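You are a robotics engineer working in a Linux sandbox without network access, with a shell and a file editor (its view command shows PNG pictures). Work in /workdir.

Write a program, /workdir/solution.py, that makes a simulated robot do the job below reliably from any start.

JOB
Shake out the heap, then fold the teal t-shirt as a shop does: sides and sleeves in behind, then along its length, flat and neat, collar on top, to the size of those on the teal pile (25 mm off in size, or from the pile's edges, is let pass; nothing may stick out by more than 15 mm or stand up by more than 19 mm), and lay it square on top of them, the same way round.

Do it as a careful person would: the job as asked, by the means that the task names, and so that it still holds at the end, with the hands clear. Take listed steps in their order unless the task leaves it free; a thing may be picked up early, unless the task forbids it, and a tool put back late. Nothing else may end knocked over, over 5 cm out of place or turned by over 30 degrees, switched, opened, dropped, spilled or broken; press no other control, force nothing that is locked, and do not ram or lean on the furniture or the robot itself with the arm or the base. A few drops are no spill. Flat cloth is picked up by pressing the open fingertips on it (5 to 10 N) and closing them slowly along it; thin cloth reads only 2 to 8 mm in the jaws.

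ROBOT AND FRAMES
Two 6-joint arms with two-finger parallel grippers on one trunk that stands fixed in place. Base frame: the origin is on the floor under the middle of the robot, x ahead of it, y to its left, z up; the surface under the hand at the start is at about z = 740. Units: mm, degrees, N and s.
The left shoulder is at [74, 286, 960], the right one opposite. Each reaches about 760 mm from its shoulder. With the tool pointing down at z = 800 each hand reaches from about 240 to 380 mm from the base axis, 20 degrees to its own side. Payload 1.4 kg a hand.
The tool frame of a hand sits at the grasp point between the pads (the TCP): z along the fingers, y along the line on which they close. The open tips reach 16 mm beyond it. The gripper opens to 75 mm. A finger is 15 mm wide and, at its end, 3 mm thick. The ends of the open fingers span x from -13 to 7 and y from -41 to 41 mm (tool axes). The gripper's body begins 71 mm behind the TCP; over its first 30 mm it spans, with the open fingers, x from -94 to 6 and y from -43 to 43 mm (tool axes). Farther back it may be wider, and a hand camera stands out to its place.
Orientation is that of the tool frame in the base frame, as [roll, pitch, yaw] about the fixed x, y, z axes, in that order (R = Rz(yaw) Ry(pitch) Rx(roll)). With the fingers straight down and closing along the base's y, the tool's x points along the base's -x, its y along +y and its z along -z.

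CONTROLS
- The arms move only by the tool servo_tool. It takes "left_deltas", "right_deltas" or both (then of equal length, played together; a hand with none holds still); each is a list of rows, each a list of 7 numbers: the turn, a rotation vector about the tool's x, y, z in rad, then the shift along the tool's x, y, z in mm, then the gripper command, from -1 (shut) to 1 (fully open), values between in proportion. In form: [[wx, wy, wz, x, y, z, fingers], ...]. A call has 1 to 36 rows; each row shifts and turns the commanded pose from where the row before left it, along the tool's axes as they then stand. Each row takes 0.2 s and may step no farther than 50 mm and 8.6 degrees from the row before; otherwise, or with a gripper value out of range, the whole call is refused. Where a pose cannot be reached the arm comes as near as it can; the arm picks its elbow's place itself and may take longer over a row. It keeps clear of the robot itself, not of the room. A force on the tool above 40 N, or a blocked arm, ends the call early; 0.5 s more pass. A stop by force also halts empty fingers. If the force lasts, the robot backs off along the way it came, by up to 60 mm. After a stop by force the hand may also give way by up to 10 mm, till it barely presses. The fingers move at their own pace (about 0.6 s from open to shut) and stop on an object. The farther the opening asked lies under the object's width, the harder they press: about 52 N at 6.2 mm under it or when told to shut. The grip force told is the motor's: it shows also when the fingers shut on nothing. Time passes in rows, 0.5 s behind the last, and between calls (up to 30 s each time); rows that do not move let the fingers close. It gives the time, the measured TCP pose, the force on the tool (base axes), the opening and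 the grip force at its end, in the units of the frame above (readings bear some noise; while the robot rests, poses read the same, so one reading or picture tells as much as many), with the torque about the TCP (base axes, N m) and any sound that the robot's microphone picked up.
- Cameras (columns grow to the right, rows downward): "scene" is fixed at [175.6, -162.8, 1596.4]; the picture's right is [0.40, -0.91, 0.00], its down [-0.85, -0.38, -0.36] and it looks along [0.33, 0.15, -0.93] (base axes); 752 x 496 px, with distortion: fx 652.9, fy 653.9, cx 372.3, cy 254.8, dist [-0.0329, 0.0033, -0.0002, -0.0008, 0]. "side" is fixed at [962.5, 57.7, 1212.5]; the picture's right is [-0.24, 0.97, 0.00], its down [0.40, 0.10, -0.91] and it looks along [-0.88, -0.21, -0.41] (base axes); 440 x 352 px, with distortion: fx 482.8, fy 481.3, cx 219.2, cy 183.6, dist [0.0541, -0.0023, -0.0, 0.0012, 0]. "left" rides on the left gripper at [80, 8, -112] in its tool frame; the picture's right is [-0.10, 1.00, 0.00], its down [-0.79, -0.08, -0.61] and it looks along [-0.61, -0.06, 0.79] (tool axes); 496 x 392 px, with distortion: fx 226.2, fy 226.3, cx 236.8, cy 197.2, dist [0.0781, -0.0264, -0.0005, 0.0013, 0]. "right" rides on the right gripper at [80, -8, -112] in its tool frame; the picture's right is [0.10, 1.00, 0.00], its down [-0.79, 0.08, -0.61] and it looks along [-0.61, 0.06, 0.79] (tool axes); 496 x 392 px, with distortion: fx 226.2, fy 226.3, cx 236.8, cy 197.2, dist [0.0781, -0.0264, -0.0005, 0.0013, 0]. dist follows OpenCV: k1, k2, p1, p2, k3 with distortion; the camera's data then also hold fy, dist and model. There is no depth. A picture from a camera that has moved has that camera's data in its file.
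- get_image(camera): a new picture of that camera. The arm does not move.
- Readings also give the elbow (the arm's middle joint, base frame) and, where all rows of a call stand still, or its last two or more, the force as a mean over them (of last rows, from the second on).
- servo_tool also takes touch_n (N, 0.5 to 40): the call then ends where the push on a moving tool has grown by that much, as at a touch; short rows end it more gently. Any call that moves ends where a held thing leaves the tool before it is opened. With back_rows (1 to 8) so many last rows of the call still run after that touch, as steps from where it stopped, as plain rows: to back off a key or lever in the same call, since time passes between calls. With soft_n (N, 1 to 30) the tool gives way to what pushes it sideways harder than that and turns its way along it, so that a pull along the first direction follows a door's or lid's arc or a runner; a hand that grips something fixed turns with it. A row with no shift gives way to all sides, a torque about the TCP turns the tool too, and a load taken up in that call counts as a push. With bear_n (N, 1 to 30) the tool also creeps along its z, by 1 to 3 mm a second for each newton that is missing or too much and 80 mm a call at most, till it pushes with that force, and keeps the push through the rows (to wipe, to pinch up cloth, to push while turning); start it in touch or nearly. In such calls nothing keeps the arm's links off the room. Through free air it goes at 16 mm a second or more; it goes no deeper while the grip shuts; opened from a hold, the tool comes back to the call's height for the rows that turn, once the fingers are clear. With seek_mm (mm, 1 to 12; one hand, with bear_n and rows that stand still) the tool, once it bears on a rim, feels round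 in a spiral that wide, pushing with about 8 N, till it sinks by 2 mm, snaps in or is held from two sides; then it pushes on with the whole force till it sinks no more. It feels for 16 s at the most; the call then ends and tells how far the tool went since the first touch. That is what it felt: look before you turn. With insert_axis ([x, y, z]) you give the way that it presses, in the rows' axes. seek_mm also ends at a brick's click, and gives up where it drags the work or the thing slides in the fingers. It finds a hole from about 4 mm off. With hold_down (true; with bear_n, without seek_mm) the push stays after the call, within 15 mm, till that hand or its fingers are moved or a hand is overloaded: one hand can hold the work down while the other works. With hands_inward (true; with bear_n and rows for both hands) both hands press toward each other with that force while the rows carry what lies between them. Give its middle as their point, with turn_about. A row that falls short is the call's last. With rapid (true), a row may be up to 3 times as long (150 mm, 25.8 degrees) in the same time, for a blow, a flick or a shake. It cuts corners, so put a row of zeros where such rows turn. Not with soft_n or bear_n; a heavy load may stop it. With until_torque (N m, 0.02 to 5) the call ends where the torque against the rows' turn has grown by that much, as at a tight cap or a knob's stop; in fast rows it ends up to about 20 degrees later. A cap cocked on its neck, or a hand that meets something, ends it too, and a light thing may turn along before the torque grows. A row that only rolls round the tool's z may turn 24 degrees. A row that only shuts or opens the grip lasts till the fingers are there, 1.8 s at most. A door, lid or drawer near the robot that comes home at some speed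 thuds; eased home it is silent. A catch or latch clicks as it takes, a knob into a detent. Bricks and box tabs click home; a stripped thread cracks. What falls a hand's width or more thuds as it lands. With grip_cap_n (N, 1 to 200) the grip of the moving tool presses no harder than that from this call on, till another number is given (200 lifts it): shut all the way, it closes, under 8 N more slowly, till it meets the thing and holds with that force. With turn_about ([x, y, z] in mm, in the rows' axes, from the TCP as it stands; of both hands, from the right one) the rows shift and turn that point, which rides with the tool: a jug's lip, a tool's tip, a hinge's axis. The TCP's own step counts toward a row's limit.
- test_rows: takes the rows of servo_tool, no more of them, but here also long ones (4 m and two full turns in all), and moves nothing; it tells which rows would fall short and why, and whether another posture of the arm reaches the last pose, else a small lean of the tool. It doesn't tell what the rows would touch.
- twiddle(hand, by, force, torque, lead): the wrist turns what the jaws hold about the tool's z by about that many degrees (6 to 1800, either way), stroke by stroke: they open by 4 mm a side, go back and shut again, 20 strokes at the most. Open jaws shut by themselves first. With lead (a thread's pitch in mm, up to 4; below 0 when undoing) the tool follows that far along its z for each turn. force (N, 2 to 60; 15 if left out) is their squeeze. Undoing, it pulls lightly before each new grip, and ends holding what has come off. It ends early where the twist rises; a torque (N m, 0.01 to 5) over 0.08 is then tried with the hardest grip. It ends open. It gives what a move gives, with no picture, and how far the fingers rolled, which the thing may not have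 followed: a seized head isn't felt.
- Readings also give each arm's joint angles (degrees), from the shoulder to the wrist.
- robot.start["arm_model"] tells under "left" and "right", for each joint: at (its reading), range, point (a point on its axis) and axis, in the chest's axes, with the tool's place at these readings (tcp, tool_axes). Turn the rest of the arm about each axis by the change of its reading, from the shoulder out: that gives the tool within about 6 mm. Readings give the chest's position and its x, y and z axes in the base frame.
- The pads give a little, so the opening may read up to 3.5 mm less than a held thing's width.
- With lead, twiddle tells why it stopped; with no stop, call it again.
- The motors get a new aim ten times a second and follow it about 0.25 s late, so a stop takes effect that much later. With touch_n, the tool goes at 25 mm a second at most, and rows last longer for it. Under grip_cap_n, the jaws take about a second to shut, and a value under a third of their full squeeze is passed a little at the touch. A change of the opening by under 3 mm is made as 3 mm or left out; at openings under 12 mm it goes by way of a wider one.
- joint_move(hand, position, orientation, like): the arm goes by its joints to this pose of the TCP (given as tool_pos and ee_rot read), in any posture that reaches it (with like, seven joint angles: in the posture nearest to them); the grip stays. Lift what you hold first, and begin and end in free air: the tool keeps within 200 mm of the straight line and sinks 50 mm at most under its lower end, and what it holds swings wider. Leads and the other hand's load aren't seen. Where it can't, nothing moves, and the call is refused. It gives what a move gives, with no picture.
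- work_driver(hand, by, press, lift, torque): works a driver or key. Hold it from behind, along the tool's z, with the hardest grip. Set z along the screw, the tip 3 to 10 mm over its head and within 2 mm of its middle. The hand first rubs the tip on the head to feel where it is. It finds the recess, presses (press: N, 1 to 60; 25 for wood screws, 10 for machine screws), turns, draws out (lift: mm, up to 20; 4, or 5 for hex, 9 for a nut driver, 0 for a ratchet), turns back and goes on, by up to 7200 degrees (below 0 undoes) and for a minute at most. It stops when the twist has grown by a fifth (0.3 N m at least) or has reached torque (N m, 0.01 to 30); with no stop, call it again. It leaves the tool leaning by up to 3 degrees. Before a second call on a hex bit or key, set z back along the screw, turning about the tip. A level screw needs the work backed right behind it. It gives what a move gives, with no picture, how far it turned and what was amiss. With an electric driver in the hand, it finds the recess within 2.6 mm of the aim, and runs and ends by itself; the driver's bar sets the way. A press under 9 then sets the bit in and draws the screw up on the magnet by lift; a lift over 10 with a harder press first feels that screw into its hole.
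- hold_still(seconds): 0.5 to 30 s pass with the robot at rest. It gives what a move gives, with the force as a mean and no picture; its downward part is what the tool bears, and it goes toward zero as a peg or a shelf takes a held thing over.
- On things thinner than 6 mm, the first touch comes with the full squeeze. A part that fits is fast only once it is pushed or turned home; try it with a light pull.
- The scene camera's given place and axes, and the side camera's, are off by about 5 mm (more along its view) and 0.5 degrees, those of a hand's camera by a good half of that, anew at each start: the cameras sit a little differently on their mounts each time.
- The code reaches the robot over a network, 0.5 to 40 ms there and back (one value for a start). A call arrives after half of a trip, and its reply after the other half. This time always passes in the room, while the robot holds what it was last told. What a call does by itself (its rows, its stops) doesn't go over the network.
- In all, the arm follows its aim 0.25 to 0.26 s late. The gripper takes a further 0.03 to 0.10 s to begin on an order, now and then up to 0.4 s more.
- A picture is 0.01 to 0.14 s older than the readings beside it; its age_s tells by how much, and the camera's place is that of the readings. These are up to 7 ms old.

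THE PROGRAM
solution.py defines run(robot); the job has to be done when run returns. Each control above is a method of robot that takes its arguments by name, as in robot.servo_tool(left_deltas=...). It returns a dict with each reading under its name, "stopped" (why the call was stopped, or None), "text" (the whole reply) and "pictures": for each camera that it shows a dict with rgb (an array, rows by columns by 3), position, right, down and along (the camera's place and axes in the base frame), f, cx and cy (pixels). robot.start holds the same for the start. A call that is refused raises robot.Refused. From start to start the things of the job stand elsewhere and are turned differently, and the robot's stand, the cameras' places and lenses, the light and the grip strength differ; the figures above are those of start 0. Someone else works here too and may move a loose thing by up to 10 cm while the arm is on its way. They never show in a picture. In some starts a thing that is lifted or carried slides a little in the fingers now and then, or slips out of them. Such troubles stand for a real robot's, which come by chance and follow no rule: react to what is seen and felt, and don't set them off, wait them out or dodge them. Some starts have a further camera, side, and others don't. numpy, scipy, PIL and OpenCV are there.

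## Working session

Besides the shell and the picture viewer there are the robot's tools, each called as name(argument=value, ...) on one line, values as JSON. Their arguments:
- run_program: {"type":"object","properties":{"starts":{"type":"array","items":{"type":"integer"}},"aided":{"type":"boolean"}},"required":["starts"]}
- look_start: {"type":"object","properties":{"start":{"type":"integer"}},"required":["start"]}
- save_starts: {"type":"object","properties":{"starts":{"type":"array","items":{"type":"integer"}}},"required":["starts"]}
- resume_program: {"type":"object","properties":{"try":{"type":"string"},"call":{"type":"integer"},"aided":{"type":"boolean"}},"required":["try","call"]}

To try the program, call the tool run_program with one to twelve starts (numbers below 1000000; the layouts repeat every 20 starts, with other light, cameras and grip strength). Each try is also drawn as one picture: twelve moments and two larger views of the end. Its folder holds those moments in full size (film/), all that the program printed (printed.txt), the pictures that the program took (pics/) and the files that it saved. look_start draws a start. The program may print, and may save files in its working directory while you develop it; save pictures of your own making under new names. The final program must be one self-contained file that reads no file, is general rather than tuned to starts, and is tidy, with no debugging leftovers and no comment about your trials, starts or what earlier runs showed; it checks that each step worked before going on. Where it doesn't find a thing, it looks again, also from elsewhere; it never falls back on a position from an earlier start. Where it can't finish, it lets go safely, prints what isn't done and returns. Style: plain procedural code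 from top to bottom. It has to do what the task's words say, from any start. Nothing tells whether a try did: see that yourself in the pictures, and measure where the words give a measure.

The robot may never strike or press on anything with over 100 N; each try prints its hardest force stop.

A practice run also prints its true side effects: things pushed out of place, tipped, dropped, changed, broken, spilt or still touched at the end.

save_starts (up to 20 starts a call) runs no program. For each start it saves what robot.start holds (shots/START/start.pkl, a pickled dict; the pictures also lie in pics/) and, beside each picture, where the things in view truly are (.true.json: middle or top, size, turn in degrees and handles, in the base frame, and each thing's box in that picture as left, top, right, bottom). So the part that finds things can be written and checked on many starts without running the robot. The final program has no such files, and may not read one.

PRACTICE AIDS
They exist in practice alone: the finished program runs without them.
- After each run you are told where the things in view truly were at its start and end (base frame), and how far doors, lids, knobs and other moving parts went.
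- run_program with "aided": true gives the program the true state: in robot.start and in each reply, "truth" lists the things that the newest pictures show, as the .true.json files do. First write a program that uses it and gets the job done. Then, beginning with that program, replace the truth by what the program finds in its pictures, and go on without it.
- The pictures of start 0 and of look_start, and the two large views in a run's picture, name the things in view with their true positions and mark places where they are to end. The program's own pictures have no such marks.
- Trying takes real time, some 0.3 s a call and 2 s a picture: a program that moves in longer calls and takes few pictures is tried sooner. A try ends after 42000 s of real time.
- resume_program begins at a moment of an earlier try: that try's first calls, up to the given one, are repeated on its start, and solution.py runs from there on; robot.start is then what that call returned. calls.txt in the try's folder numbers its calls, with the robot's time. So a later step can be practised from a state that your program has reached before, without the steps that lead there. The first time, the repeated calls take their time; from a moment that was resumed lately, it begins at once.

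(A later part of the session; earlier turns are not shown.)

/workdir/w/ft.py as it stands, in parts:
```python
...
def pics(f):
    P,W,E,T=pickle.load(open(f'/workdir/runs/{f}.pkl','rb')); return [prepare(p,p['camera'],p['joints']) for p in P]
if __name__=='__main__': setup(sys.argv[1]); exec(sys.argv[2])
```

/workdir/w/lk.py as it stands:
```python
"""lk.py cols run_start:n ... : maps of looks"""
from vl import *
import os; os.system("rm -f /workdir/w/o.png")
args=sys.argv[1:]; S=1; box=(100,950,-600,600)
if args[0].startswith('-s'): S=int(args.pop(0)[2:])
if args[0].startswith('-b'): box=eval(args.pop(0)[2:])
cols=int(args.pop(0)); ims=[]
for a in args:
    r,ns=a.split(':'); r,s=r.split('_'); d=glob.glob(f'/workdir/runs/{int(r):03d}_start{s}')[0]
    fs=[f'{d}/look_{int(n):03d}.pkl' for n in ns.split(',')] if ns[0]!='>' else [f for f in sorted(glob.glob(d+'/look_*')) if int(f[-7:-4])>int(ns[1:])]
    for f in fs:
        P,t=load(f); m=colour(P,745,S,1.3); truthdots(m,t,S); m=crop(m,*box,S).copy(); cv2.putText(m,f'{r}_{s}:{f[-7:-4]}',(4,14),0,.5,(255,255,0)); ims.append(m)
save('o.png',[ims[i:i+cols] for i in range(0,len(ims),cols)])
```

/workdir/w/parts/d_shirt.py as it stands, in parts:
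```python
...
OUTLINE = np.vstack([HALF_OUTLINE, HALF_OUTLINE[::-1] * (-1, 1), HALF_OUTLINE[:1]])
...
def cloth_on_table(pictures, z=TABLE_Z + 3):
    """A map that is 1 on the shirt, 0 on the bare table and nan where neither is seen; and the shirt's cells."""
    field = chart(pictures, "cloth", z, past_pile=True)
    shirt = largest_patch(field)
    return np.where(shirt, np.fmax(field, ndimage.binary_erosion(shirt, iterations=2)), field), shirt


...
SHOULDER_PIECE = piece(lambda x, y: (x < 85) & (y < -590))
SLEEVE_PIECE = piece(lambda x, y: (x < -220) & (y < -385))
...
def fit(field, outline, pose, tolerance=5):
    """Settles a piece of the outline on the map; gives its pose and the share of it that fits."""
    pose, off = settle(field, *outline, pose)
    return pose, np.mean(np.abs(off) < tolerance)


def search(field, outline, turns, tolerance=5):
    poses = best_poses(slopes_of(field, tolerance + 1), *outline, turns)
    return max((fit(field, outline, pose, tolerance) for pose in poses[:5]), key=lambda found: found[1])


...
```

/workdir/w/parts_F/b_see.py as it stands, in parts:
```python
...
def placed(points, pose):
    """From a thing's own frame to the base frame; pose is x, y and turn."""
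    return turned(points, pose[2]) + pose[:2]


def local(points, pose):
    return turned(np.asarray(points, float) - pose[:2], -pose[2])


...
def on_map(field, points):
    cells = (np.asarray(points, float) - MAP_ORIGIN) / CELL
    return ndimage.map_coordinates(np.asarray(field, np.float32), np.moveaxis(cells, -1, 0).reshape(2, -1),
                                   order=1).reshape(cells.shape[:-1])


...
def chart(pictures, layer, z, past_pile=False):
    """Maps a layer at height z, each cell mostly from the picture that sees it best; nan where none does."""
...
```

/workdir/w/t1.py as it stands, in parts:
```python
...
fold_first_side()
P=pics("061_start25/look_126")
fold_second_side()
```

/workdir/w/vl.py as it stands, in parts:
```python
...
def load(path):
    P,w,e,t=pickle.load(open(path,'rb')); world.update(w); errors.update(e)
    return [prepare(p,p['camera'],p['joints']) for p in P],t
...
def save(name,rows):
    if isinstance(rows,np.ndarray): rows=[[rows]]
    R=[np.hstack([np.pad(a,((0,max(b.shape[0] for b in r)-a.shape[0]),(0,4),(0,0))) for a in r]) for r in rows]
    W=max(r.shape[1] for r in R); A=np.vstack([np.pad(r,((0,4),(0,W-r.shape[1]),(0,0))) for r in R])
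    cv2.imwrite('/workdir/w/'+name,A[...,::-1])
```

View /workdir/w/o2.png

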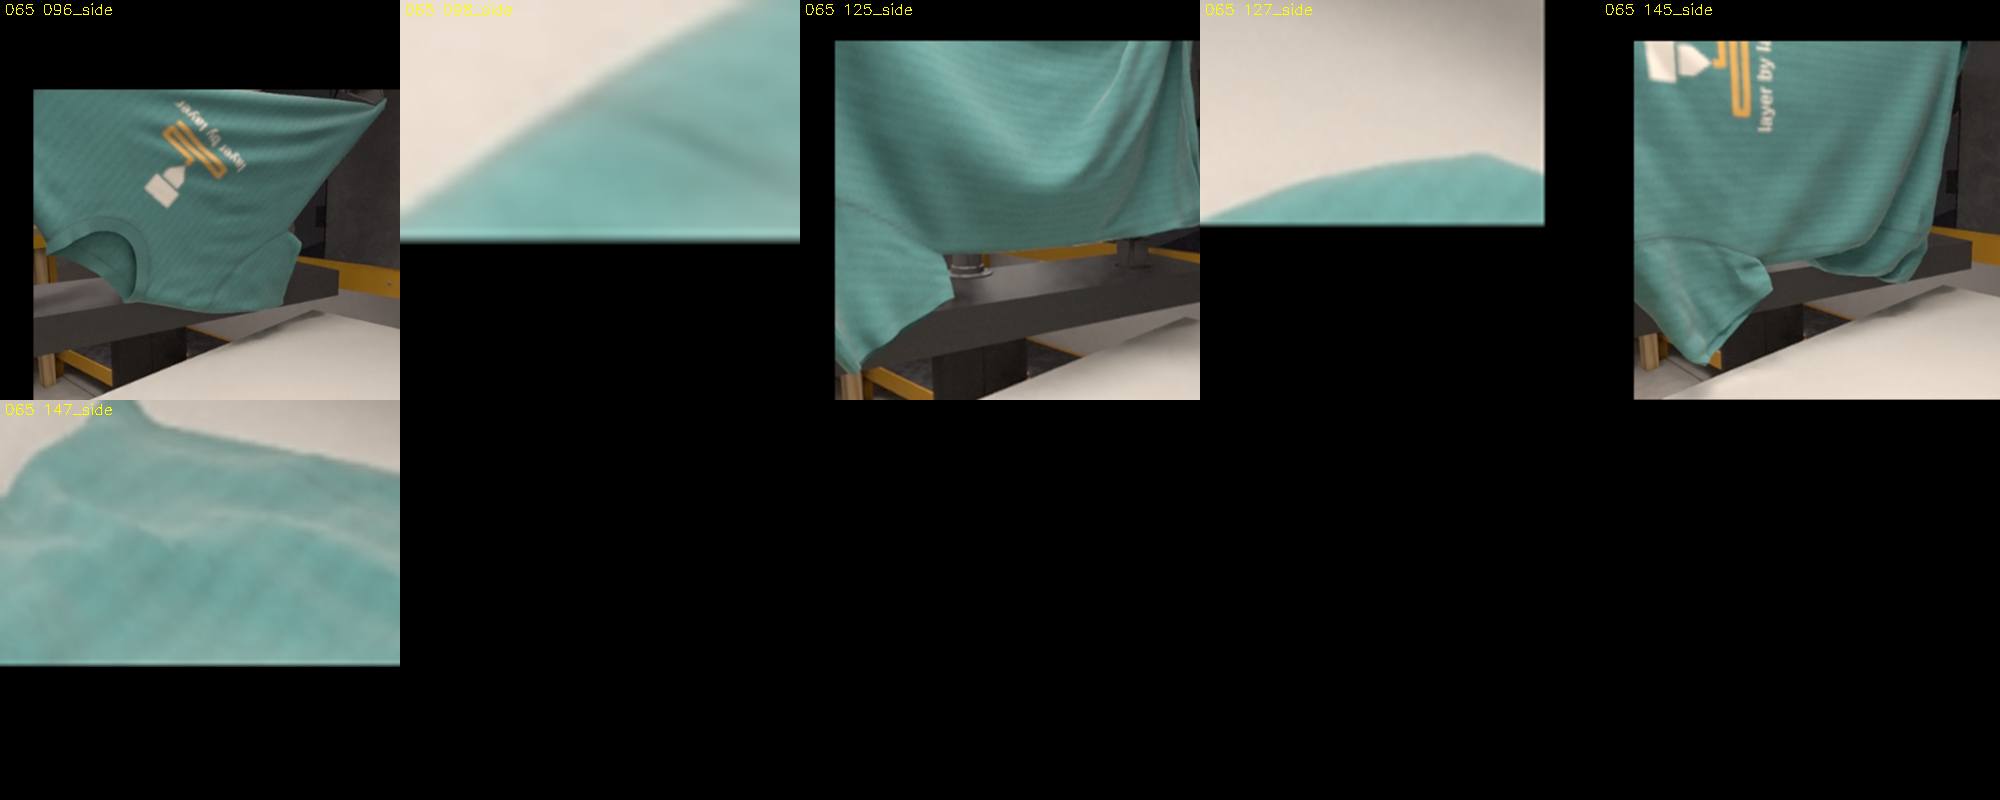

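```bash
cd /workdir && cat w/sl.sh; sh w/sl.sh 065 | cut -c1-150 | awk '/^#4[3-9] /{p=1} /^#13[1-9] /{p=0} p' | grep -v "^#.*w0.0 |.*w0.0$" | head -100
```

```text
cat /workdir/runs/$1*/log.txt | grep -v "^ *[~^]*$\|^    board\|^MARK" | cut -c1-170 | awk '/^    T/{if($0==last)next; last=$0} {print}'
#43 3r 57.8s 7R  |r 613,9,818 e2,-3,3 F1,1,0 w52.5
#44 4r 58.7s 2  |r 616,11,774 e4,-1,11 F2,1,1 w52.5
#45 14r 59.9s 3  |r 624,18,755 e16,6,36 F-2,-1,4 w52.6
#46 14r 60.8s 1  |r 624,22,754 e15,9,34 F-4,-2,5 w2.7
    T [[499, -40, 744], [447, 55, 742], [619, 15, 750], [428, -33, 741]] neck [474, 163, 744] open 0.12 top 883.0
#47 17r 61.8s 2  |l 335,260,1112 e1,-1,1 F0,-1,1 w0.0
#48 61r 65.8s 16R  |r 363,5,1468 e2,4,-12 F1,0,2 w2.6
    T [[354, -50, 742], [289, 81, 944], [346, 9, 1470], [280, 112, 827]] neck [430, 41, 1149] open 0.08 top 1498.0
#49 30r 68.0s 8R  |r 371,11,1460 e10,10,-20 F1,-0,1 w2.6
    T [[262, -25, 742], [427, 88, 936], [354, 15, 1462], [412, 114, 811]] neck [440, -19, 1146] open 0.09 top 1490.0
#50 55r 71.7s 15  |r 422,-438,1236 e2,4,-5 F2,-0,2 w2.6
    T [[323, -135, 741], [443, -357, 744], [408, -440, 1239], [481, -241, 741]] neck [409, -500, 899] open 0.16 top 1256.0
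#51 27r 73.4s 6R  |l 159,-43,1030 e-2,1,1 F0,-1,2 w0.0
    T [[323, -135, 741], [443, -357, 744], [408, -441, 1239], [481, -241, 741]] neck [401, -489, 898] open 0.16 top 1256.0
#53 21r 74.8s 4R  |l 344,-52,1034 e-0,1,5 F-2,2,-2 w0.0
PEEK 54
#55 27r 76.5s 5R  |l 336,260,1115 e2,-1,4 F0,-0,2 w0.0
#56 46r 79.8s 13R  |r 364,3,1467 e3,2,-13 F-1,-2,-4 w2.6
    T [[353, -24, 742], [308, 135, 950], [347, 6, 1470], [272, 157, 831]] neck [421, 46, 1144] open 0.08 top 1497.0
#57 31r 81.9s 8R  |r 372,12,1458 e12,11,-22 F1,1,2 w2.6
    T [[261, -11, 741], [426, 25, 927], [356, 16, 1461], [373, 59, 798]] neck [435, -34, 1142] open 0.08 top 1488.0
#58 66r 86.6s 20R  |r 420,-438,999 e-2,4,3 F2,-1,2 w2.5
    T [[318, 3, 741], [390, -31, 752], [409, -441, 1000], [384, 109, 749]] neck [401, -231, 742] open 0.23 top 1010.0
#59 28r 88.3s 6R  |l 160,-42,1031 e-1,1,3 F0,-0,0 w0.0
    T [[318, 3, 741], [390, -31, 752], [408, -440, 999], [384, 109, 749]] neck [401, -231, 742] open 0.23 top 1009.0
#61 19r 89.7s 4R  |l 347,-52,1033 e2,1,3 F-2,4,-1 w0.0
PEEK 62
#63 23r 91.5s 5R  |l 373,98,827 e4,-2,5 F-2,0,1 w53.0
#64 13r 92.4s 2  |l 373,98,777 e4,-1,7 F0,0,1 w53.0
    T [[318, 3, 741], [390, -31, 752], [408, -440, 999], [384, 109, 748]] neck [401, -231, 742] open 0.23 top 1009.0
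#65 18r 93.5s 3  |l 371,97,758 e5,-3,19 F0,2,9 w52.8
    T [[318, 3, 741], [390, -31, 752], [408, -440, 999], [384, 109, 747]] neck [401, -231, 742] open 0.23 top 1009.0
#66 79r 99.1s 1  |l 373,88,758 e7,-12,19 F0,-0,8 w3.2
#67 40r 101.9s 11R  |l 429,329,1306 e-1,-1,-2 F-2,-2,-4 w3.2 |r 432,-267,1278 e-5,2,-6 F-2,-1,-4 w2.5
    T [[488, 236, 742], [451, -172, 742], [418, -265, 1281], [438, 328, 1300]] neck [474, 20, 1099] open 0.15 top 1306.0
#68 8r 102.7s 1  |l 428,352,1307 e-2,-2,-1 F-2,-1,-4 w3.2 |r 435,-287,1276 e-1,4,-7 F-0,2,-1 w2.5
#69 9r 103.5s 1  |l 430,371,1300 e1,-5,-8 F2,-1,3 w3.2 |r 435,-306,1276 e-1,6,-7 F-0,2,-4 w2.5
#70 13r 104.4s 1  |l 426,384,1307 e-3,-12,-1 F1,-3,0 w3.2 |r 434,-319,1280 e-3,11,-3 F-2,2,-5 w2.5
#71 9r 105.2s 1  |l 427,392,1305 e-2,-17,-2 F-1,-4,-4 w3.2 |r 434,-326,1280 e-2,17,-3 F0,3,-1 w2.5
diagonal 716.2267131882857
#72 14r 106.1s 1  |l 425,402,1306 e-4,-7,-1 F-0,-1,-2 w45.2
#73 13r 107.1s 2R  |l 427,407,1354 e1,-1,-2 F2,-0,3 w45.2
    T [[466, -158, 742], [458, -428, 756], [421, -338, 1283], [557, -214, 742]] neck [464, -424, 944] open 0.11 top 1299.0
#74 19r 108.6s 5R  |l 337,261,1114 e3,-0,3 F2,1,3 w45.2
    T [[466, -158, 742], [458, -428, 756], [421, -338, 1283], [557, -214, 742]] neck [464, -425, 945] open 0.11 top 1299.0
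#75 40r 111.6s 11R  |r 364,4,1466 e4,3,-14 F2,1,2 w2.5
    T [[346, 105, 742], [392, 23, 930], [347, 9, 1468], [421, 84, 805]] neck [354, -47, 1148] open 0.07 top 1496.0
#76 32r 113.8s 8R  |r 372,8,1457 e12,7,-23 F2,1,2 w2.5
    T [[287, -32, 742], [413, -8, 920], [356, 12, 1460], [345, 31, 794]] neck [437, -38, 1141] open 0.08 top 1487.0
#77 49r 117.4s 15  |r 420,-438,1237 e0,4,-5 F2,-1,2 w2.3
    T [[365, -103, 748], [461, -372, 741], [408, -440, 1240], [463, -194, 744]] neck [458, -488, 895] open 0.16 top 1258.0
#78 30r 119.2s 6R  |l 159,-45,1028 e-2,-1,0 F-0,-1,-0 w0.0
    T [[365, -103, 748], [461, -372, 741], [407, -440, 1240], [463, -194, 744]] neck [457, -487, 895] open 0.16 top 1257.0
#80 20r 120.7s 4R  |l 346,-52,1032 e1,1,3 F-1,4,-2 w0.0
PEEK 81
#82 26r 122.2s 4R  |l 362,-155,837 e0,-3,9 F-0,-1,1 w52.5
#83 15r 123.1s 2  |l 361,-155,784 e-1,-4,9 F-1,0,1 w52.5
    T [[365, -104, 748], [461, -372, 741], [407, -440, 1240], [463, -194, 744]] neck [457, -487, 895] open 0.16 top 1257.0
#84 22r 124.2s 3  |l 371,-166,774 e8,-18,37 F-2,1,8 w52.5
    T [[375, -116, 741], [461, -372, 741], [407, -440, 1240], [463, -195, 744]] neck [457, -487, 895] open 0.15 top 1258.0
#85 89r 129.8s 1  |l 375,-174,775 e12,-26,38 F-1,-0,8 w5.1
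#86 51r 133.1s 13R  |l 430,311,1310 e0,-3,1 F0,-1,1 w3.2 |r 436,-251,1276 e-0,3,-7 F-0,-0,-1 w2.5
    T [[444, 320, 1281], [460, 140, 897], [424, -248, 1279], [483, 185, 799]] neck [459, -153, 943] open 0.2 top 1300.0
#87 10r 133.8s 1  |l 429,332,1308 e-1,-4,-0 F0,-0,1 w3.2 |r 436,-271,1275 e-1,4,-8 F1,2,2 w2.5
#88 11r 134.6s 1  |l 430,354,1306 e-0,-4,-2 F0,-1,-4 w3.2 |r 436,-291,1275 e-0,4,-8 F1,1,1 w2.5
#89 14r 135.5s 1  |l 432,374,1300 e3,-4,-8 F2,-1,1 w3.2 |r 436,-310,1276 e-1,4,-7 F-1,1,-4 w2.5
#90 9r 136.3s 1  |l 427,393,1306 e-2,-7,-2 F-1,-2,-4 w3.2 |r 435,-328,1279 e-2,6,-4 F-1,2,-4 w2.5
#91 10r 137.0s 1  |l 429,409,1305 e-0,-9,-2 F-1,-3,-4 w3.2 |r 435,-343,1280 e-2,8,-3 F-2,3,-6 w2.5
#92 10r 137.8s 1  |l 428,420,1306 e-0,-15,-1 F-1,-4,-2 w3.2 |r 435,-353,1280 e-3,14,-3 F-1,4,-2 w2.5
#93 10r 138.5s 1  |l 429,427,1298 e1,-18,-8 F1,-3,3 w3.2 |r 434,-360,1281 e-3,17,-3 F-1,4,-5 w2.5
diagonal 786.3863448764557
#94 41r 141.7s 12R  |l 426,428,1300 e-2,-16,-7 F-2,-3,-4 w3.2 |r 432,-360,1275 e-5,17,-8 F1,2,-0 w2.5
    T [[442, 435, 1273], [437, 114, 982], [420, -359, 1279], [654, 170, 916]] neck [489, -164, 988] open 0.28 top 1294.0
lay 740 75 786.3863448764557
lay 270 490 786.3863448764557
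#95 16r 143.3s 5  |l 248,427,1240 e3,-11,-1 F1,-2,1 w3.2 |r 259,-352,1225 e-1,11,0 F1,2,1 w2.5
    T [[264, 434, 1218], [233, 113, 923], [244, -352, 1229], [215, 191, 804]] neck [234, -168, 930] open 0.14 top 1242.0
#97 50r 147.7s 17  |l 725,420,835 e-2,-11,0 F-4,-2,0 w3.2 |r 729,-357,819 e-3,10,2 F-6,2,1 w2.5
    T [[726, 422, 795], [494, 106, 746], [723, -356, 815], [375, 184, 741]] neck [501, -175, 742] open 0.53 top 823.0
#99 10r 148.7s 1  |r 732,-363,820 e1,4,3 F-3,1,0 w45.2
#100 12r 149.9s 3  |r 731,-365,932 e0,2,-7 F-0,0,-1 w45.2
    T [[725, 425, 796], [492, 108, 746], [753, -328, 747], [373, 184, 741]] neck [504, -171, 742] open 0.55 top 819.0
#101 28r 152.7s 11R  |r 174,-83,1023 e2,3,1 F1,1,0 w0.0
    T [[726, 426, 796], [492, 108, 746], [753, -328, 747], [373, 184, 741]] neck [504, -171, 742] open 0.55 top 819.0
#103 15r 154.1s 4R  |r 357,-72,1031 e-2,-4,2 F-1,-1,-1 w0.0
PEEK 104
sleeve [998.4 268.7 -48.5] 1.0
#105 23r 156.2s 6R  |r 417,22,828 e2,2,5 F-2,0,2 w52.6
#106 10r 157.1s 2  |r 418,22,777 e2,2,6 F-2,-1,2 w52.6
#107 13r 158.2s 3  |r 420,25,758 e5,6,22 F-2,-2,5 w52.6
    T [[726, 426, 797], [492, 108, 746], [753, -328, 747], [373, 184, 741]] neck [504, -170, 742] open 0.55 top 820.0
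#108 17r 159.8s 1  |r 425,31,758 e11,12,22 F-0,-1,6 w3.2
print 0.0
    T [[726, 426, 796], [482, 105, 746], [753, -328, 748], [360, 177, 743]] neck [503, -165, 742] open 0.54 top 819.0
#109 43r 163.6s 14R  |l 425,196,1414 e4,-4,-10 F-1,1,-3 w3.2 |r 436,-232,1295 e-1,0,-7 F-1,0,-2 w3.2
    T [[451, 200, 1388], [487, 44, 1008], [482, -218, 821], [427, -207, 1155]] neck [465, -296, 1193] open 0.12 top 1411.0
#110 20r 165.6s 6R  |l 419,199,1423 e-2,-1,0 F-1,0,-4 w3.2 |r 434,-234,1304 e-3,-1,2 F-2,-0,-4 w3.2
    T [[443, 202, 1400], [431, 51, 1017], [355, -219, 837], [405, -202, 1170]] neck [436, -296, 1202] open 0.17 top 1422.0
#111 12r 166.8s 3  |l 426,248,1380 e3,-9,-5 F0,-3,1 w3.2 |r 436,-278,1352 e-2,8,-6 F-2,1,-6 w3.2
    T [[445, 250, 1351], [463, 27, 1019], [446, -290, 880], [438, -217, 1226]] neck [452, -349, 1258] open 0.12 top 1407.0
```

```bash
cd /workdir && python3 w/sn.py 4 480 '064*/snap_12[59]*' '064*/snap_131*'  '064*/film/02*'; python3 w/lk.py -s3 -b200,900,-480,330 3 '64_25:119,150' '46_25:>120' ; ls runs/046*/look*; grep -n "def fold_second_side" -A26 w/parts_D/d_shirt.py
```

```text
runs/046_start25/look_120.pkl
runs/046_start25/look_142.pkl
runs/046_start25/look_163.pkl
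runs/046_start25/look_178.pkl
258:def fold_second_side():
259-    """Turns the near side and its sleeve over like a page, about a line that is parallel to the first fold."""
260-    field, hem, top = inspect(False)
261-    sleeve, share = fit(field, SLEEVE_PIECE, top, 8)
262-    far = [placed((FOLD + edge_at(field, frame, (FOLD, y - 60), (FOLD, y + 60), 60), y), frame)
263-           for frame, y in ((hem, -100), (top, -500))]
264-    strip = moved(np.array([*far[0], bearing(far[0] - far[1]) - 90]), (-FOLD, 100))
265-    print("sleeve", sleeve, share, "strip", strip, local(far[0], hem), local(far[1], top))
266-    if share < 0.5:
267-        raise Trouble("the sleeve does not lie flat")
268-    spots = {"left": placed((-225, -14), hem), "right": placed((-354, -492), sleeve)}
269-    pinch(spots, {"left": hem[2] - 90, "right": sleeve[2] + 95}, 0.1)
270-    arcs = {}
271-    for hand, short in (("left", 0), ("right", 8)):
272-        x, y = local(spots[hand], strip)
273-        arcs[hand] = [at_height(placed((-FOLD + (x + FOLD + short * angle / 180) * unit(angle)[0], y + 4 * SIDE[hand]), strip),
274-                                TABLE_Z + 5 + angle / 12 - 0.88 * (x + FOLD) * unit(angle)[1]) for angle in range(30, 181, 30)]
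275-    carry(arcs, {"left": strip[2] - 90, "right": strip[2] + 55}, 35)
276-    devrun.snap()
277-    let_go(HANDS)
278-    world["strip"] = strip
279-
280-
281-def slide(spots, start, goal, headings):
282-    """Slides the shirt from one pose to another under the fingertips; spots and headings are in its own frame."""
283-    def stances(pose):
284-        return {hand: pose[2] + headings[hand] for hand in HANDS}
```

View /workdir/w/o2.png

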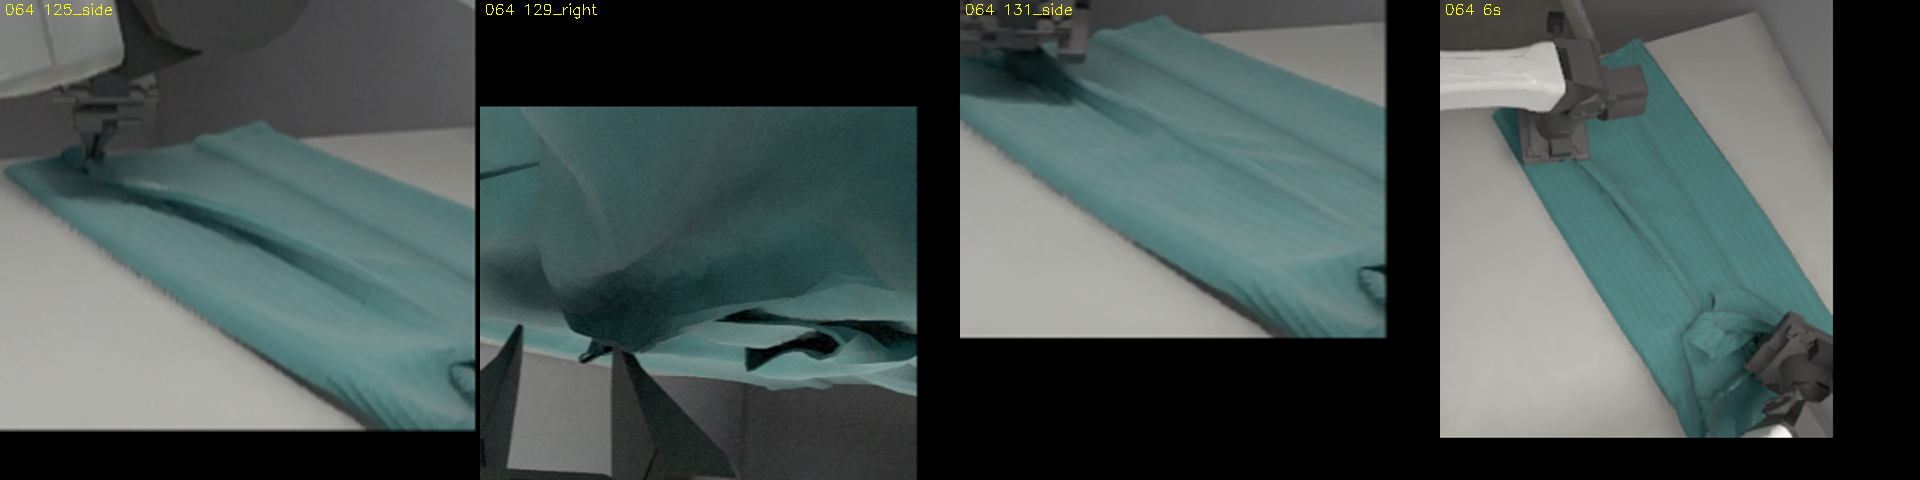

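View /workdir/w/o.png

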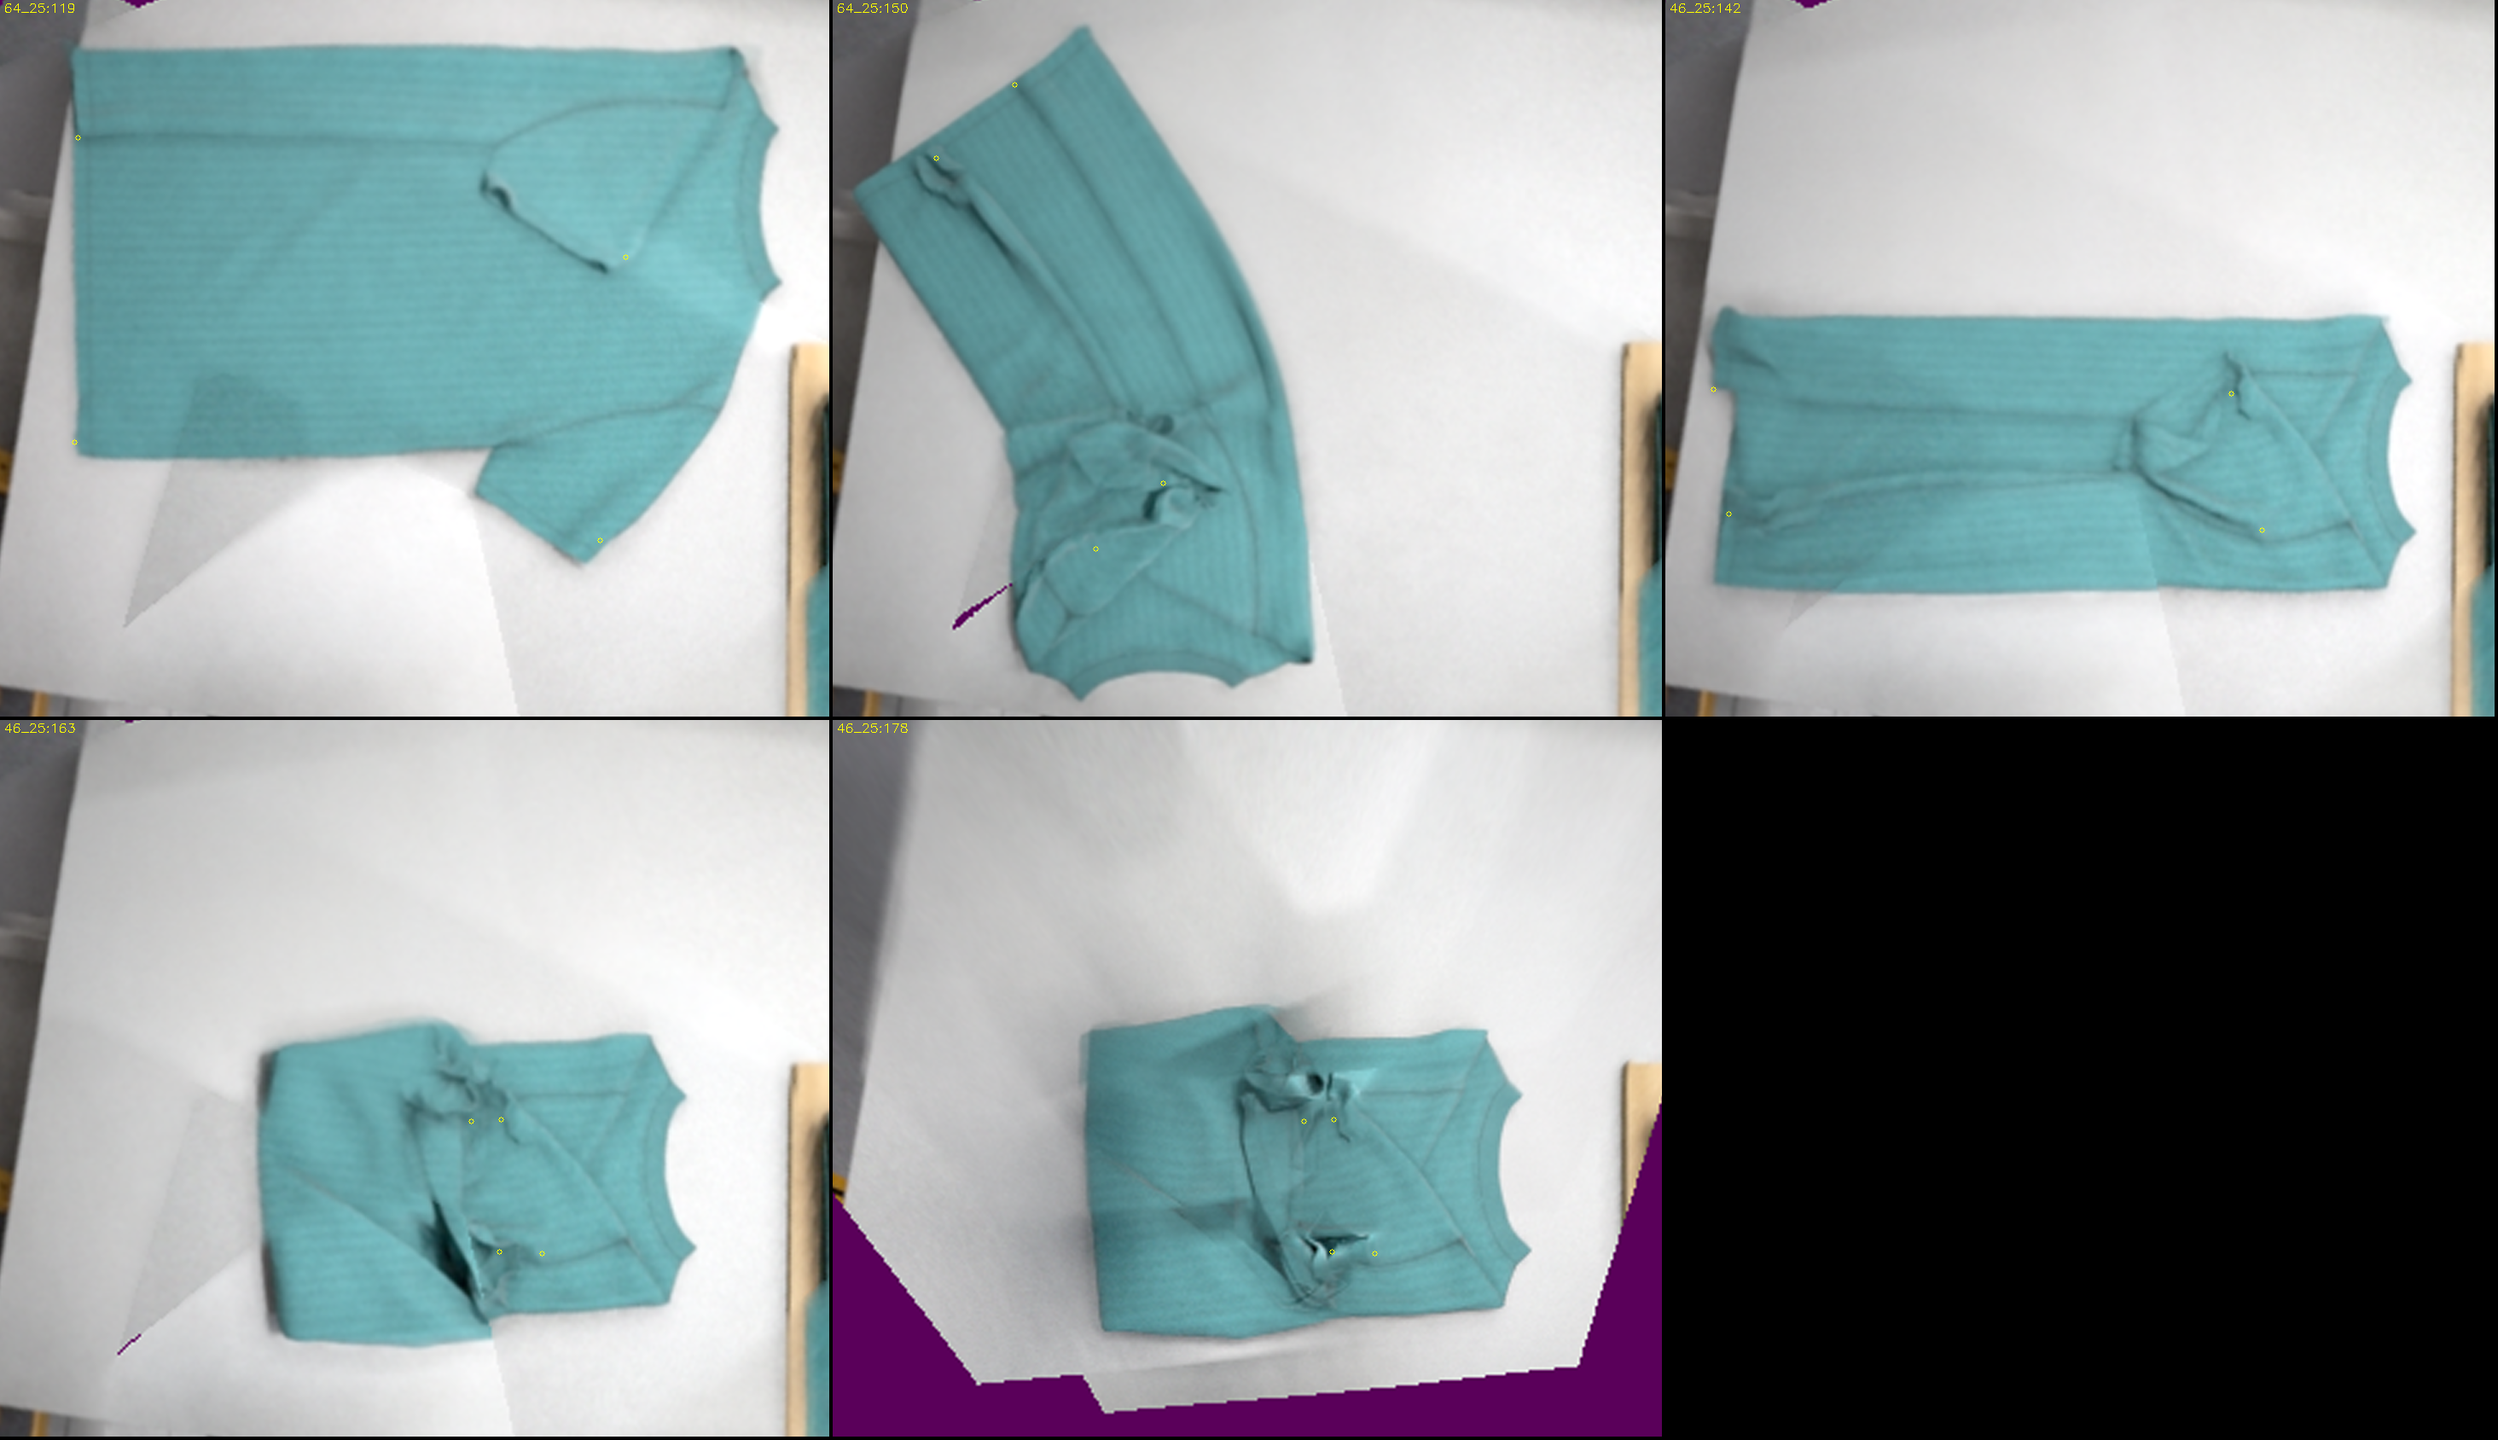

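```bash
cd /workdir && cat w/vl.py; cat > w/t_sl.py <<'E'
from vl import *
from d_shirt import *
ims=[]
for f in ('046_start25/look_120','061_start25/look_126','062_start25/look_120','063_start25/look_117','064_start25/look_119','064_start25/look_098','065_start32/look_137','065_start32/look_157'):
    P,t=load(f'/workdir/runs/{f}.pkl'); field,_=cloth_on_table(P); top,s=search(field,SHOULDER_PIECE,range(-21,22,3)); sl,s2=fit(field,SLEEVE_PIECE,top,8)
    g=np.moveaxis(np.mgrid[-20:-400:-1,-320:-700:-1],0,-1); C=chart(P,'colour',743)
    im=np.dstack([on_map(np.nan_to_num(C[...,k]),placed(g,top)) for k in range(3)]); im=(np.clip(im*1.3,0,1)*255).astype(np.uint8).copy()
    px=lambda p:np.c_[-320-p[:,1],-20-p[:,0]].round().astype(np.int32)
    cv2.polylines(im,[px(OUTLINE)],0,(255,0,0)); 
    for p in px(local(placed(SLEEVE_PIECE[0],sl),top)): cv2.circle(im,tuple(map(int,p)),1,(0,0,255),-1)
    cv2.putText(im,f'{f[:3]} {s:.2f} {s2:.2f}',(4,14),0,.5,(255,255,0)); ims.append(im)
save('o.png',[ims[:4],ims[4:]])
E
cd w && python3 t_sl.py; grep -B1 -A7 "^sleeve" ../runs/046*/log.txt | cut -c1-150
```

```text
import sys,pickle; sys.path.insert(0,'/workdir/w'); sys.path.insert(0,'/workdir/w/parts')
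import numpy as np, cv2, glob, importlib, os
for f in sorted(glob.glob('/workdir/w/parts/?_*.py')): exec('from %s import *'%os.path.basename(f)[:-3])
np.set_printoptions(precision=1,suppress=True,linewidth=200,legacy='1.25')
def load(path):
    P,w,e,t=pickle.load(open(path,'rb')); world.update(w); errors.update(e)
    return [prepare(p,p['camera'],p['joints']) for p in P],t
def px(p,s=1): # map image: x up, y left
    c=(np.asarray(p,float)[...,:2]-MAP_ORIGIN)/CELL
    return np.stack([(MAP_XY.shape[1]-1-c[...,1])*s,(MAP_XY.shape[0]-1-c[...,0])*s],-1)
def img(field,s=1):
    f=np.asarray(field,np.float32)
    if f.ndim==2: f=np.dstack([f]*3)
    bad=np.isnan(f).any(2); a=(np.nan_to_num(f).clip(0,1)*255).astype(np.uint8); a[bad]=(90,0,90)
    a=np.ascontiguousarray(a[::-1,::-1]); return cv2.resize(a,None,fx=s,fy=s,interpolation=cv2.INTER_CUBIC) if s!=1 else a
def colour(P,z=743,s=1,gain=1.5): return img(chart(P,'colour',z).clip(0,9)**0.7*gain*0.7,s)
def line(a,pts,c=(255,0,0),s=1,closed=False): cv2.polylines(a,[(px(pts,s)*8+(s-1)*4).round().astype(np.int32)],closed,c,1,cv2.LINE_AA,3)
def dot(a,p,c=(255,0,0),s=1,r=3): cv2.circle(a,tuple((px(p,s)+(s-1)/2).round().astype(int)),r,c,1)
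def crop(a,x0,x1,y0,y1,s=1):
    (u0,v0),(u1,v1)=px([(x1,y1),(x0,y0)],s).astype(int); return a[max(v0,0):v1,max(u0,0):u1]
def truthdots(a,t,s=1):
    sh=t.get('teal t-shirt')
    if sh and 'own_corners' in sh:
        for p in sh['own_corners']: dot(a,p,(255,255,0),s)
def save(name,rows):
    if isinstance(rows,np.ndarray): rows=[[rows]]
    R=[np.hstack([np.pad(a,((0,max(b.shape[0] for b in r)-a.shape[0]),(0,4),(0,0))) for a in r]) for r in rows]
    W=max(r.shape[1] for r in R); A=np.vstack([np.pad(r,((0,4),(0,W-r.shape[1]),(0,0))) for r in R])
    cv2.imwrite('/workdir/w/'+name,A[...,::-1])
print 0.0
sleeve [629.3 253.3   3.7] 0.8181818181818182 strip [670.1 232.8  -1. ] [ 148. -100.] [ 137. -500.]
#121 2r 167.3s 8R  |l 446,231,838 e5,0,9 F2,0,1 w41.6 |r 316,-262,828 e6,-2,6 F1,-0,2 w40.9
#122 2r 168.3s 2  |l 444,229,785 e4,-1,8 F-2,-0,1 w41.6 |r 313,-262,775 e3,-2,5 F0,1,1 w40.9
#123 10r 169.4s 3  |l 447,230,762 e9,-2,17 F-2,-0,6 w41.6 |r 317,-263,755 e9,-4,18 F-4,1,16 w40.7
#124 12r 170.5s 1  |l 458,228,764 e20,-3,19 F-1,-0,7 w2.3 |r 332,-260,756 e25,-1,18 F-1,-0,13 w2.1
#125 51r 175.6s 22  |l 626,229,792 e4,-2,11 F1,0,-0 w2.3 |r 721,-280,771 e0,-2,8 F-7,-0,2 w1.5
    T [[604, 227, 764], [729, 252, 747], [593, -284, 745], [727, -263, 756]] neck [666, -406, 742] open 0.5 top 794.0
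#127 13r 177.2s 1  |l 622,230,782 e1,-1,2 F-1,0,-0 w44.6 |r 720,-280,767 e-1,-2,5 F2,-0,-1 w45.2
```

View /workdir/w/o.png

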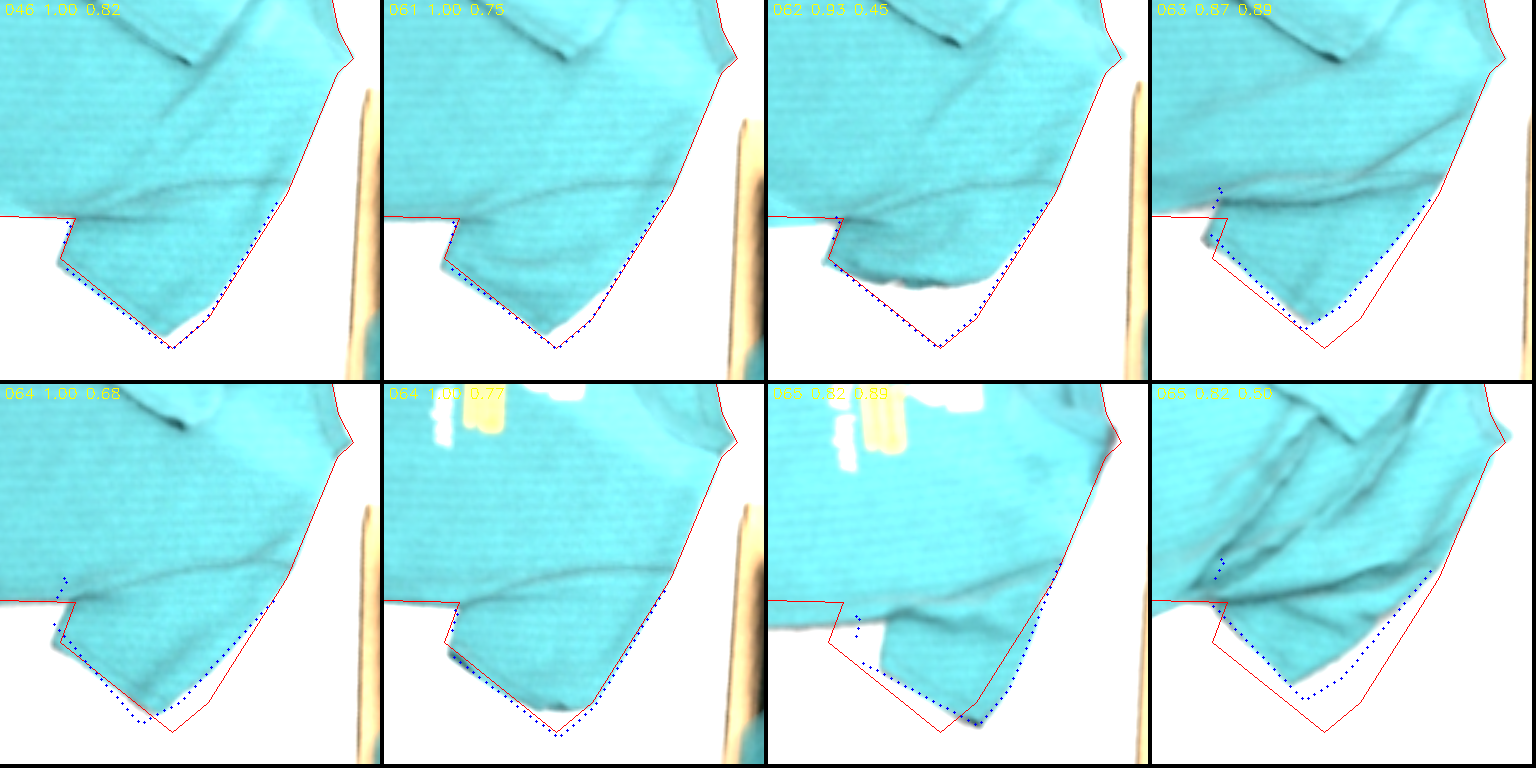

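```bash
cd /workdir/w && python3 - <<'E'
from vl import *
for n in (191,328):
    P,t=load(f'/workdir/runs/064_start25/look_{n}.pkl')
    for k,v in t.items():
        if 'door' not in k and (n==328 or k=='teal t-shirt'): print(n,k,v)
E
cat hm.py; grep -n "truth" devlog.py
```

```text
191 teal t-shirt {'name': 'teal t-shirt', 'centre': [416.0, 32.0, 752.0], 'corners': [[521.0, 229.0, 758.0], [223.0, 93.0, 747.0], [321.0, -170.0, 749.0], [645.0, -13.0, 750.0]], 'top_z': 781.0, 'own_corners': [[493.0, 106.0, 749.0], [539.0, 15.0, 747.0], [467.0, 113.0, 767.0], [410.0, 55.0, 757.0]], 'lies_open': 0.31, 'neck': [590.0, 124.0, 742.0]}
328 teal t-shirt {'name': 'teal t-shirt', 'centre': [312.0, -552.0, 798.0], 'corners': [[209.0, -394.0, 816.0], [118.0, -649.0, 785.0], [453.0, -728.0, 778.0], [523.0, -465.0, 797.0]], 'top_z': 829.0, 'own_corners': [[429.0, -553.0, 796.0], [400.0, -645.0, 793.0], [400.0, -524.0, 812.0], [331.0, -534.0, 806.0]], 'lies_open': 0.3, 'neck': [507.0, -594.0, 789.0]}
328 pile {'name': 'folded teal t-shirt', 'centre': [332.0, -544.0, 777.0], 'size': [286.0, 372.0, 20.0], 'yaw': -96.0, 'tilt': 0, 'foot_top_z': [768.0, 787.0]}
328 pile2 {'name': 'folded teal t-shirt', 'centre': [338.0, -550.0, 758.0], 'size': [286.0, 372.0, 20.0], 'yaw': -98.0, 'tilt': 0, 'foot_top_z': [748.0, 768.0]}
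328 shirt board {'name': 'shirt board', 'centre': [340.0, -549.0, 744.0], 'size': [320.0, 390.0, 8.0], 'yaw': -97.0, 'tilt': 0, 'foot_top_z': [740.0, 748.0]}
"""hm.py run_start:n,... : height maps"""
from vl import *
def heights(P,base=740,top=66,res=1.25):
    f=chart(P,'teal',base+15); 
    if base<760: f=np.where(inside(MAP_XY,world['board'],BOARD_SIZE,-25),0,f)
    l,n=ndimage.label(f>.5); m=l==1+np.bincount(l.ravel())[1:].argmax(); pts=MAP_XY[m]; lo,hi=pts.min(0)-15,pts.max(0)+15
    G=np.moveaxis(np.mgrid[lo[0]:hi[0]:res,lo[1]:hi[1]:res],0,-1); mask=on_map(m,G)>.5
    for p in P:
        g=np.log(p['rgb'][...,1:].astype(np.float32).mean(2)+8); p['g']=g
    zs=np.arange(0,top,1.5); C=[]
    B=lambda a,s:cv2.GaussianBlur(a,(0,0),s)
    for z in zs:
        V=[]
        for p in P:
            v=in_picture(p,'g',G,base+z); ok=np.isfinite(v); w=(ok&(np.nan_to_num(in_picture(p,'teal',G,base+z))>.8)).astype(np.float32); w=cv2.erode(w,np.ones((3,3))); v=np.nan_to_num(v)*w
            v=(B(v,.8)/(B(w,.8)+1e-6)-B(v,5)/(B(w,5)+1e-6))*w; V.append((v/np.sqrt(B(v*v,4)+2e-5),w))
        s=sum(B(a*b,4) for i,(a,_) in enumerate(V) for b,_ in V[:i]); w=sum(B(a*b,4) for i,(_,a) in enumerate(V) for _,b in V[:i])
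        C.append(1-s/(w+.3))
    C=np.array(C).transpose(1,2,0); C[~mask]=np.minimum(zs/30,1)*.3; T=0
    pen=np.minimum(.03*np.abs(np.subtract.outer(zs,zs)/1.5)**2+.12*(1-np.eye(len(zs))),5).astype(np.float32)*3
    for k in range(4):
        A=np.rot90(C,k).copy()
        for i in range(1,len(A)): m_=(A[i-1][:,None,:]+pen).min(2); A[i]+=m_-m_.min(1,keepdims=True)
        T=T+np.rot90(A,-k)
    H=ndimage.median_filter(zs[T.argmin(2)],7); return G,H*mask,mask
def show(G,H,mask,label):
    im=cv2.applyColorMap((H/60*255).clip(0,255).astype(np.uint8),cv2.COLORMAP_TURBO); im[~mask]=0; im=cv2.resize(im[::-1,::-1],None,fx=1.5,fy=1.5); h=H[::-1,::-1]
    for i in range(20,h.shape[0],24):
        for j in range(20,h.shape[1],24):
            if h[i,j]: cv2.putText(im,'%d'%h[i,j],(int(j*1.5)-7,int(i*1.5)+4),0,.35,(0,0,0))
    cv2.putText(im,label,(4,12),0,.45,(255,255,255)); return im
if __name__=='__main__':
    ims=[]; base=740
    for a in sys.argv[1:]:
        if a.isdigit(): base=int(a); continue
        r,ns=a.split(':'); r,s=r.split('_')
        for n in ns.split(','):
            P,t=load(f'/workdir/runs/{int(r):03d}_start{s}/look_{int(n):03d}.pkl'); G,H,m=heights(P,base)
            ims.append(show(G,H,m,f"{r}_{s}:{n} true {t['teal t-shirt']['top_z']-base:.0f} med {np.median(H[m]):.0f} p99 {np.percentile(H[m],99):.0f}"))
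    h=max(i.shape[0] for i in ims); cv2.imwrite('/workdir/w/o3.png',np.hstack([np.pad(i,((0,h-i.shape[0]),(0,4),(0,0))) for i in ims]))
5:        s.r=robot; s.core=core; s.start=robot.start; s.Refused=robot.Refused; s.n=0; s.truth={}; s.note(robot.start); s.picn=0; s.hook=None
7:        for t in r.get('truth',[]) or []:
10:            s.truth[k]=t
12:        t=s.truth.get('teal t-shirt')
```

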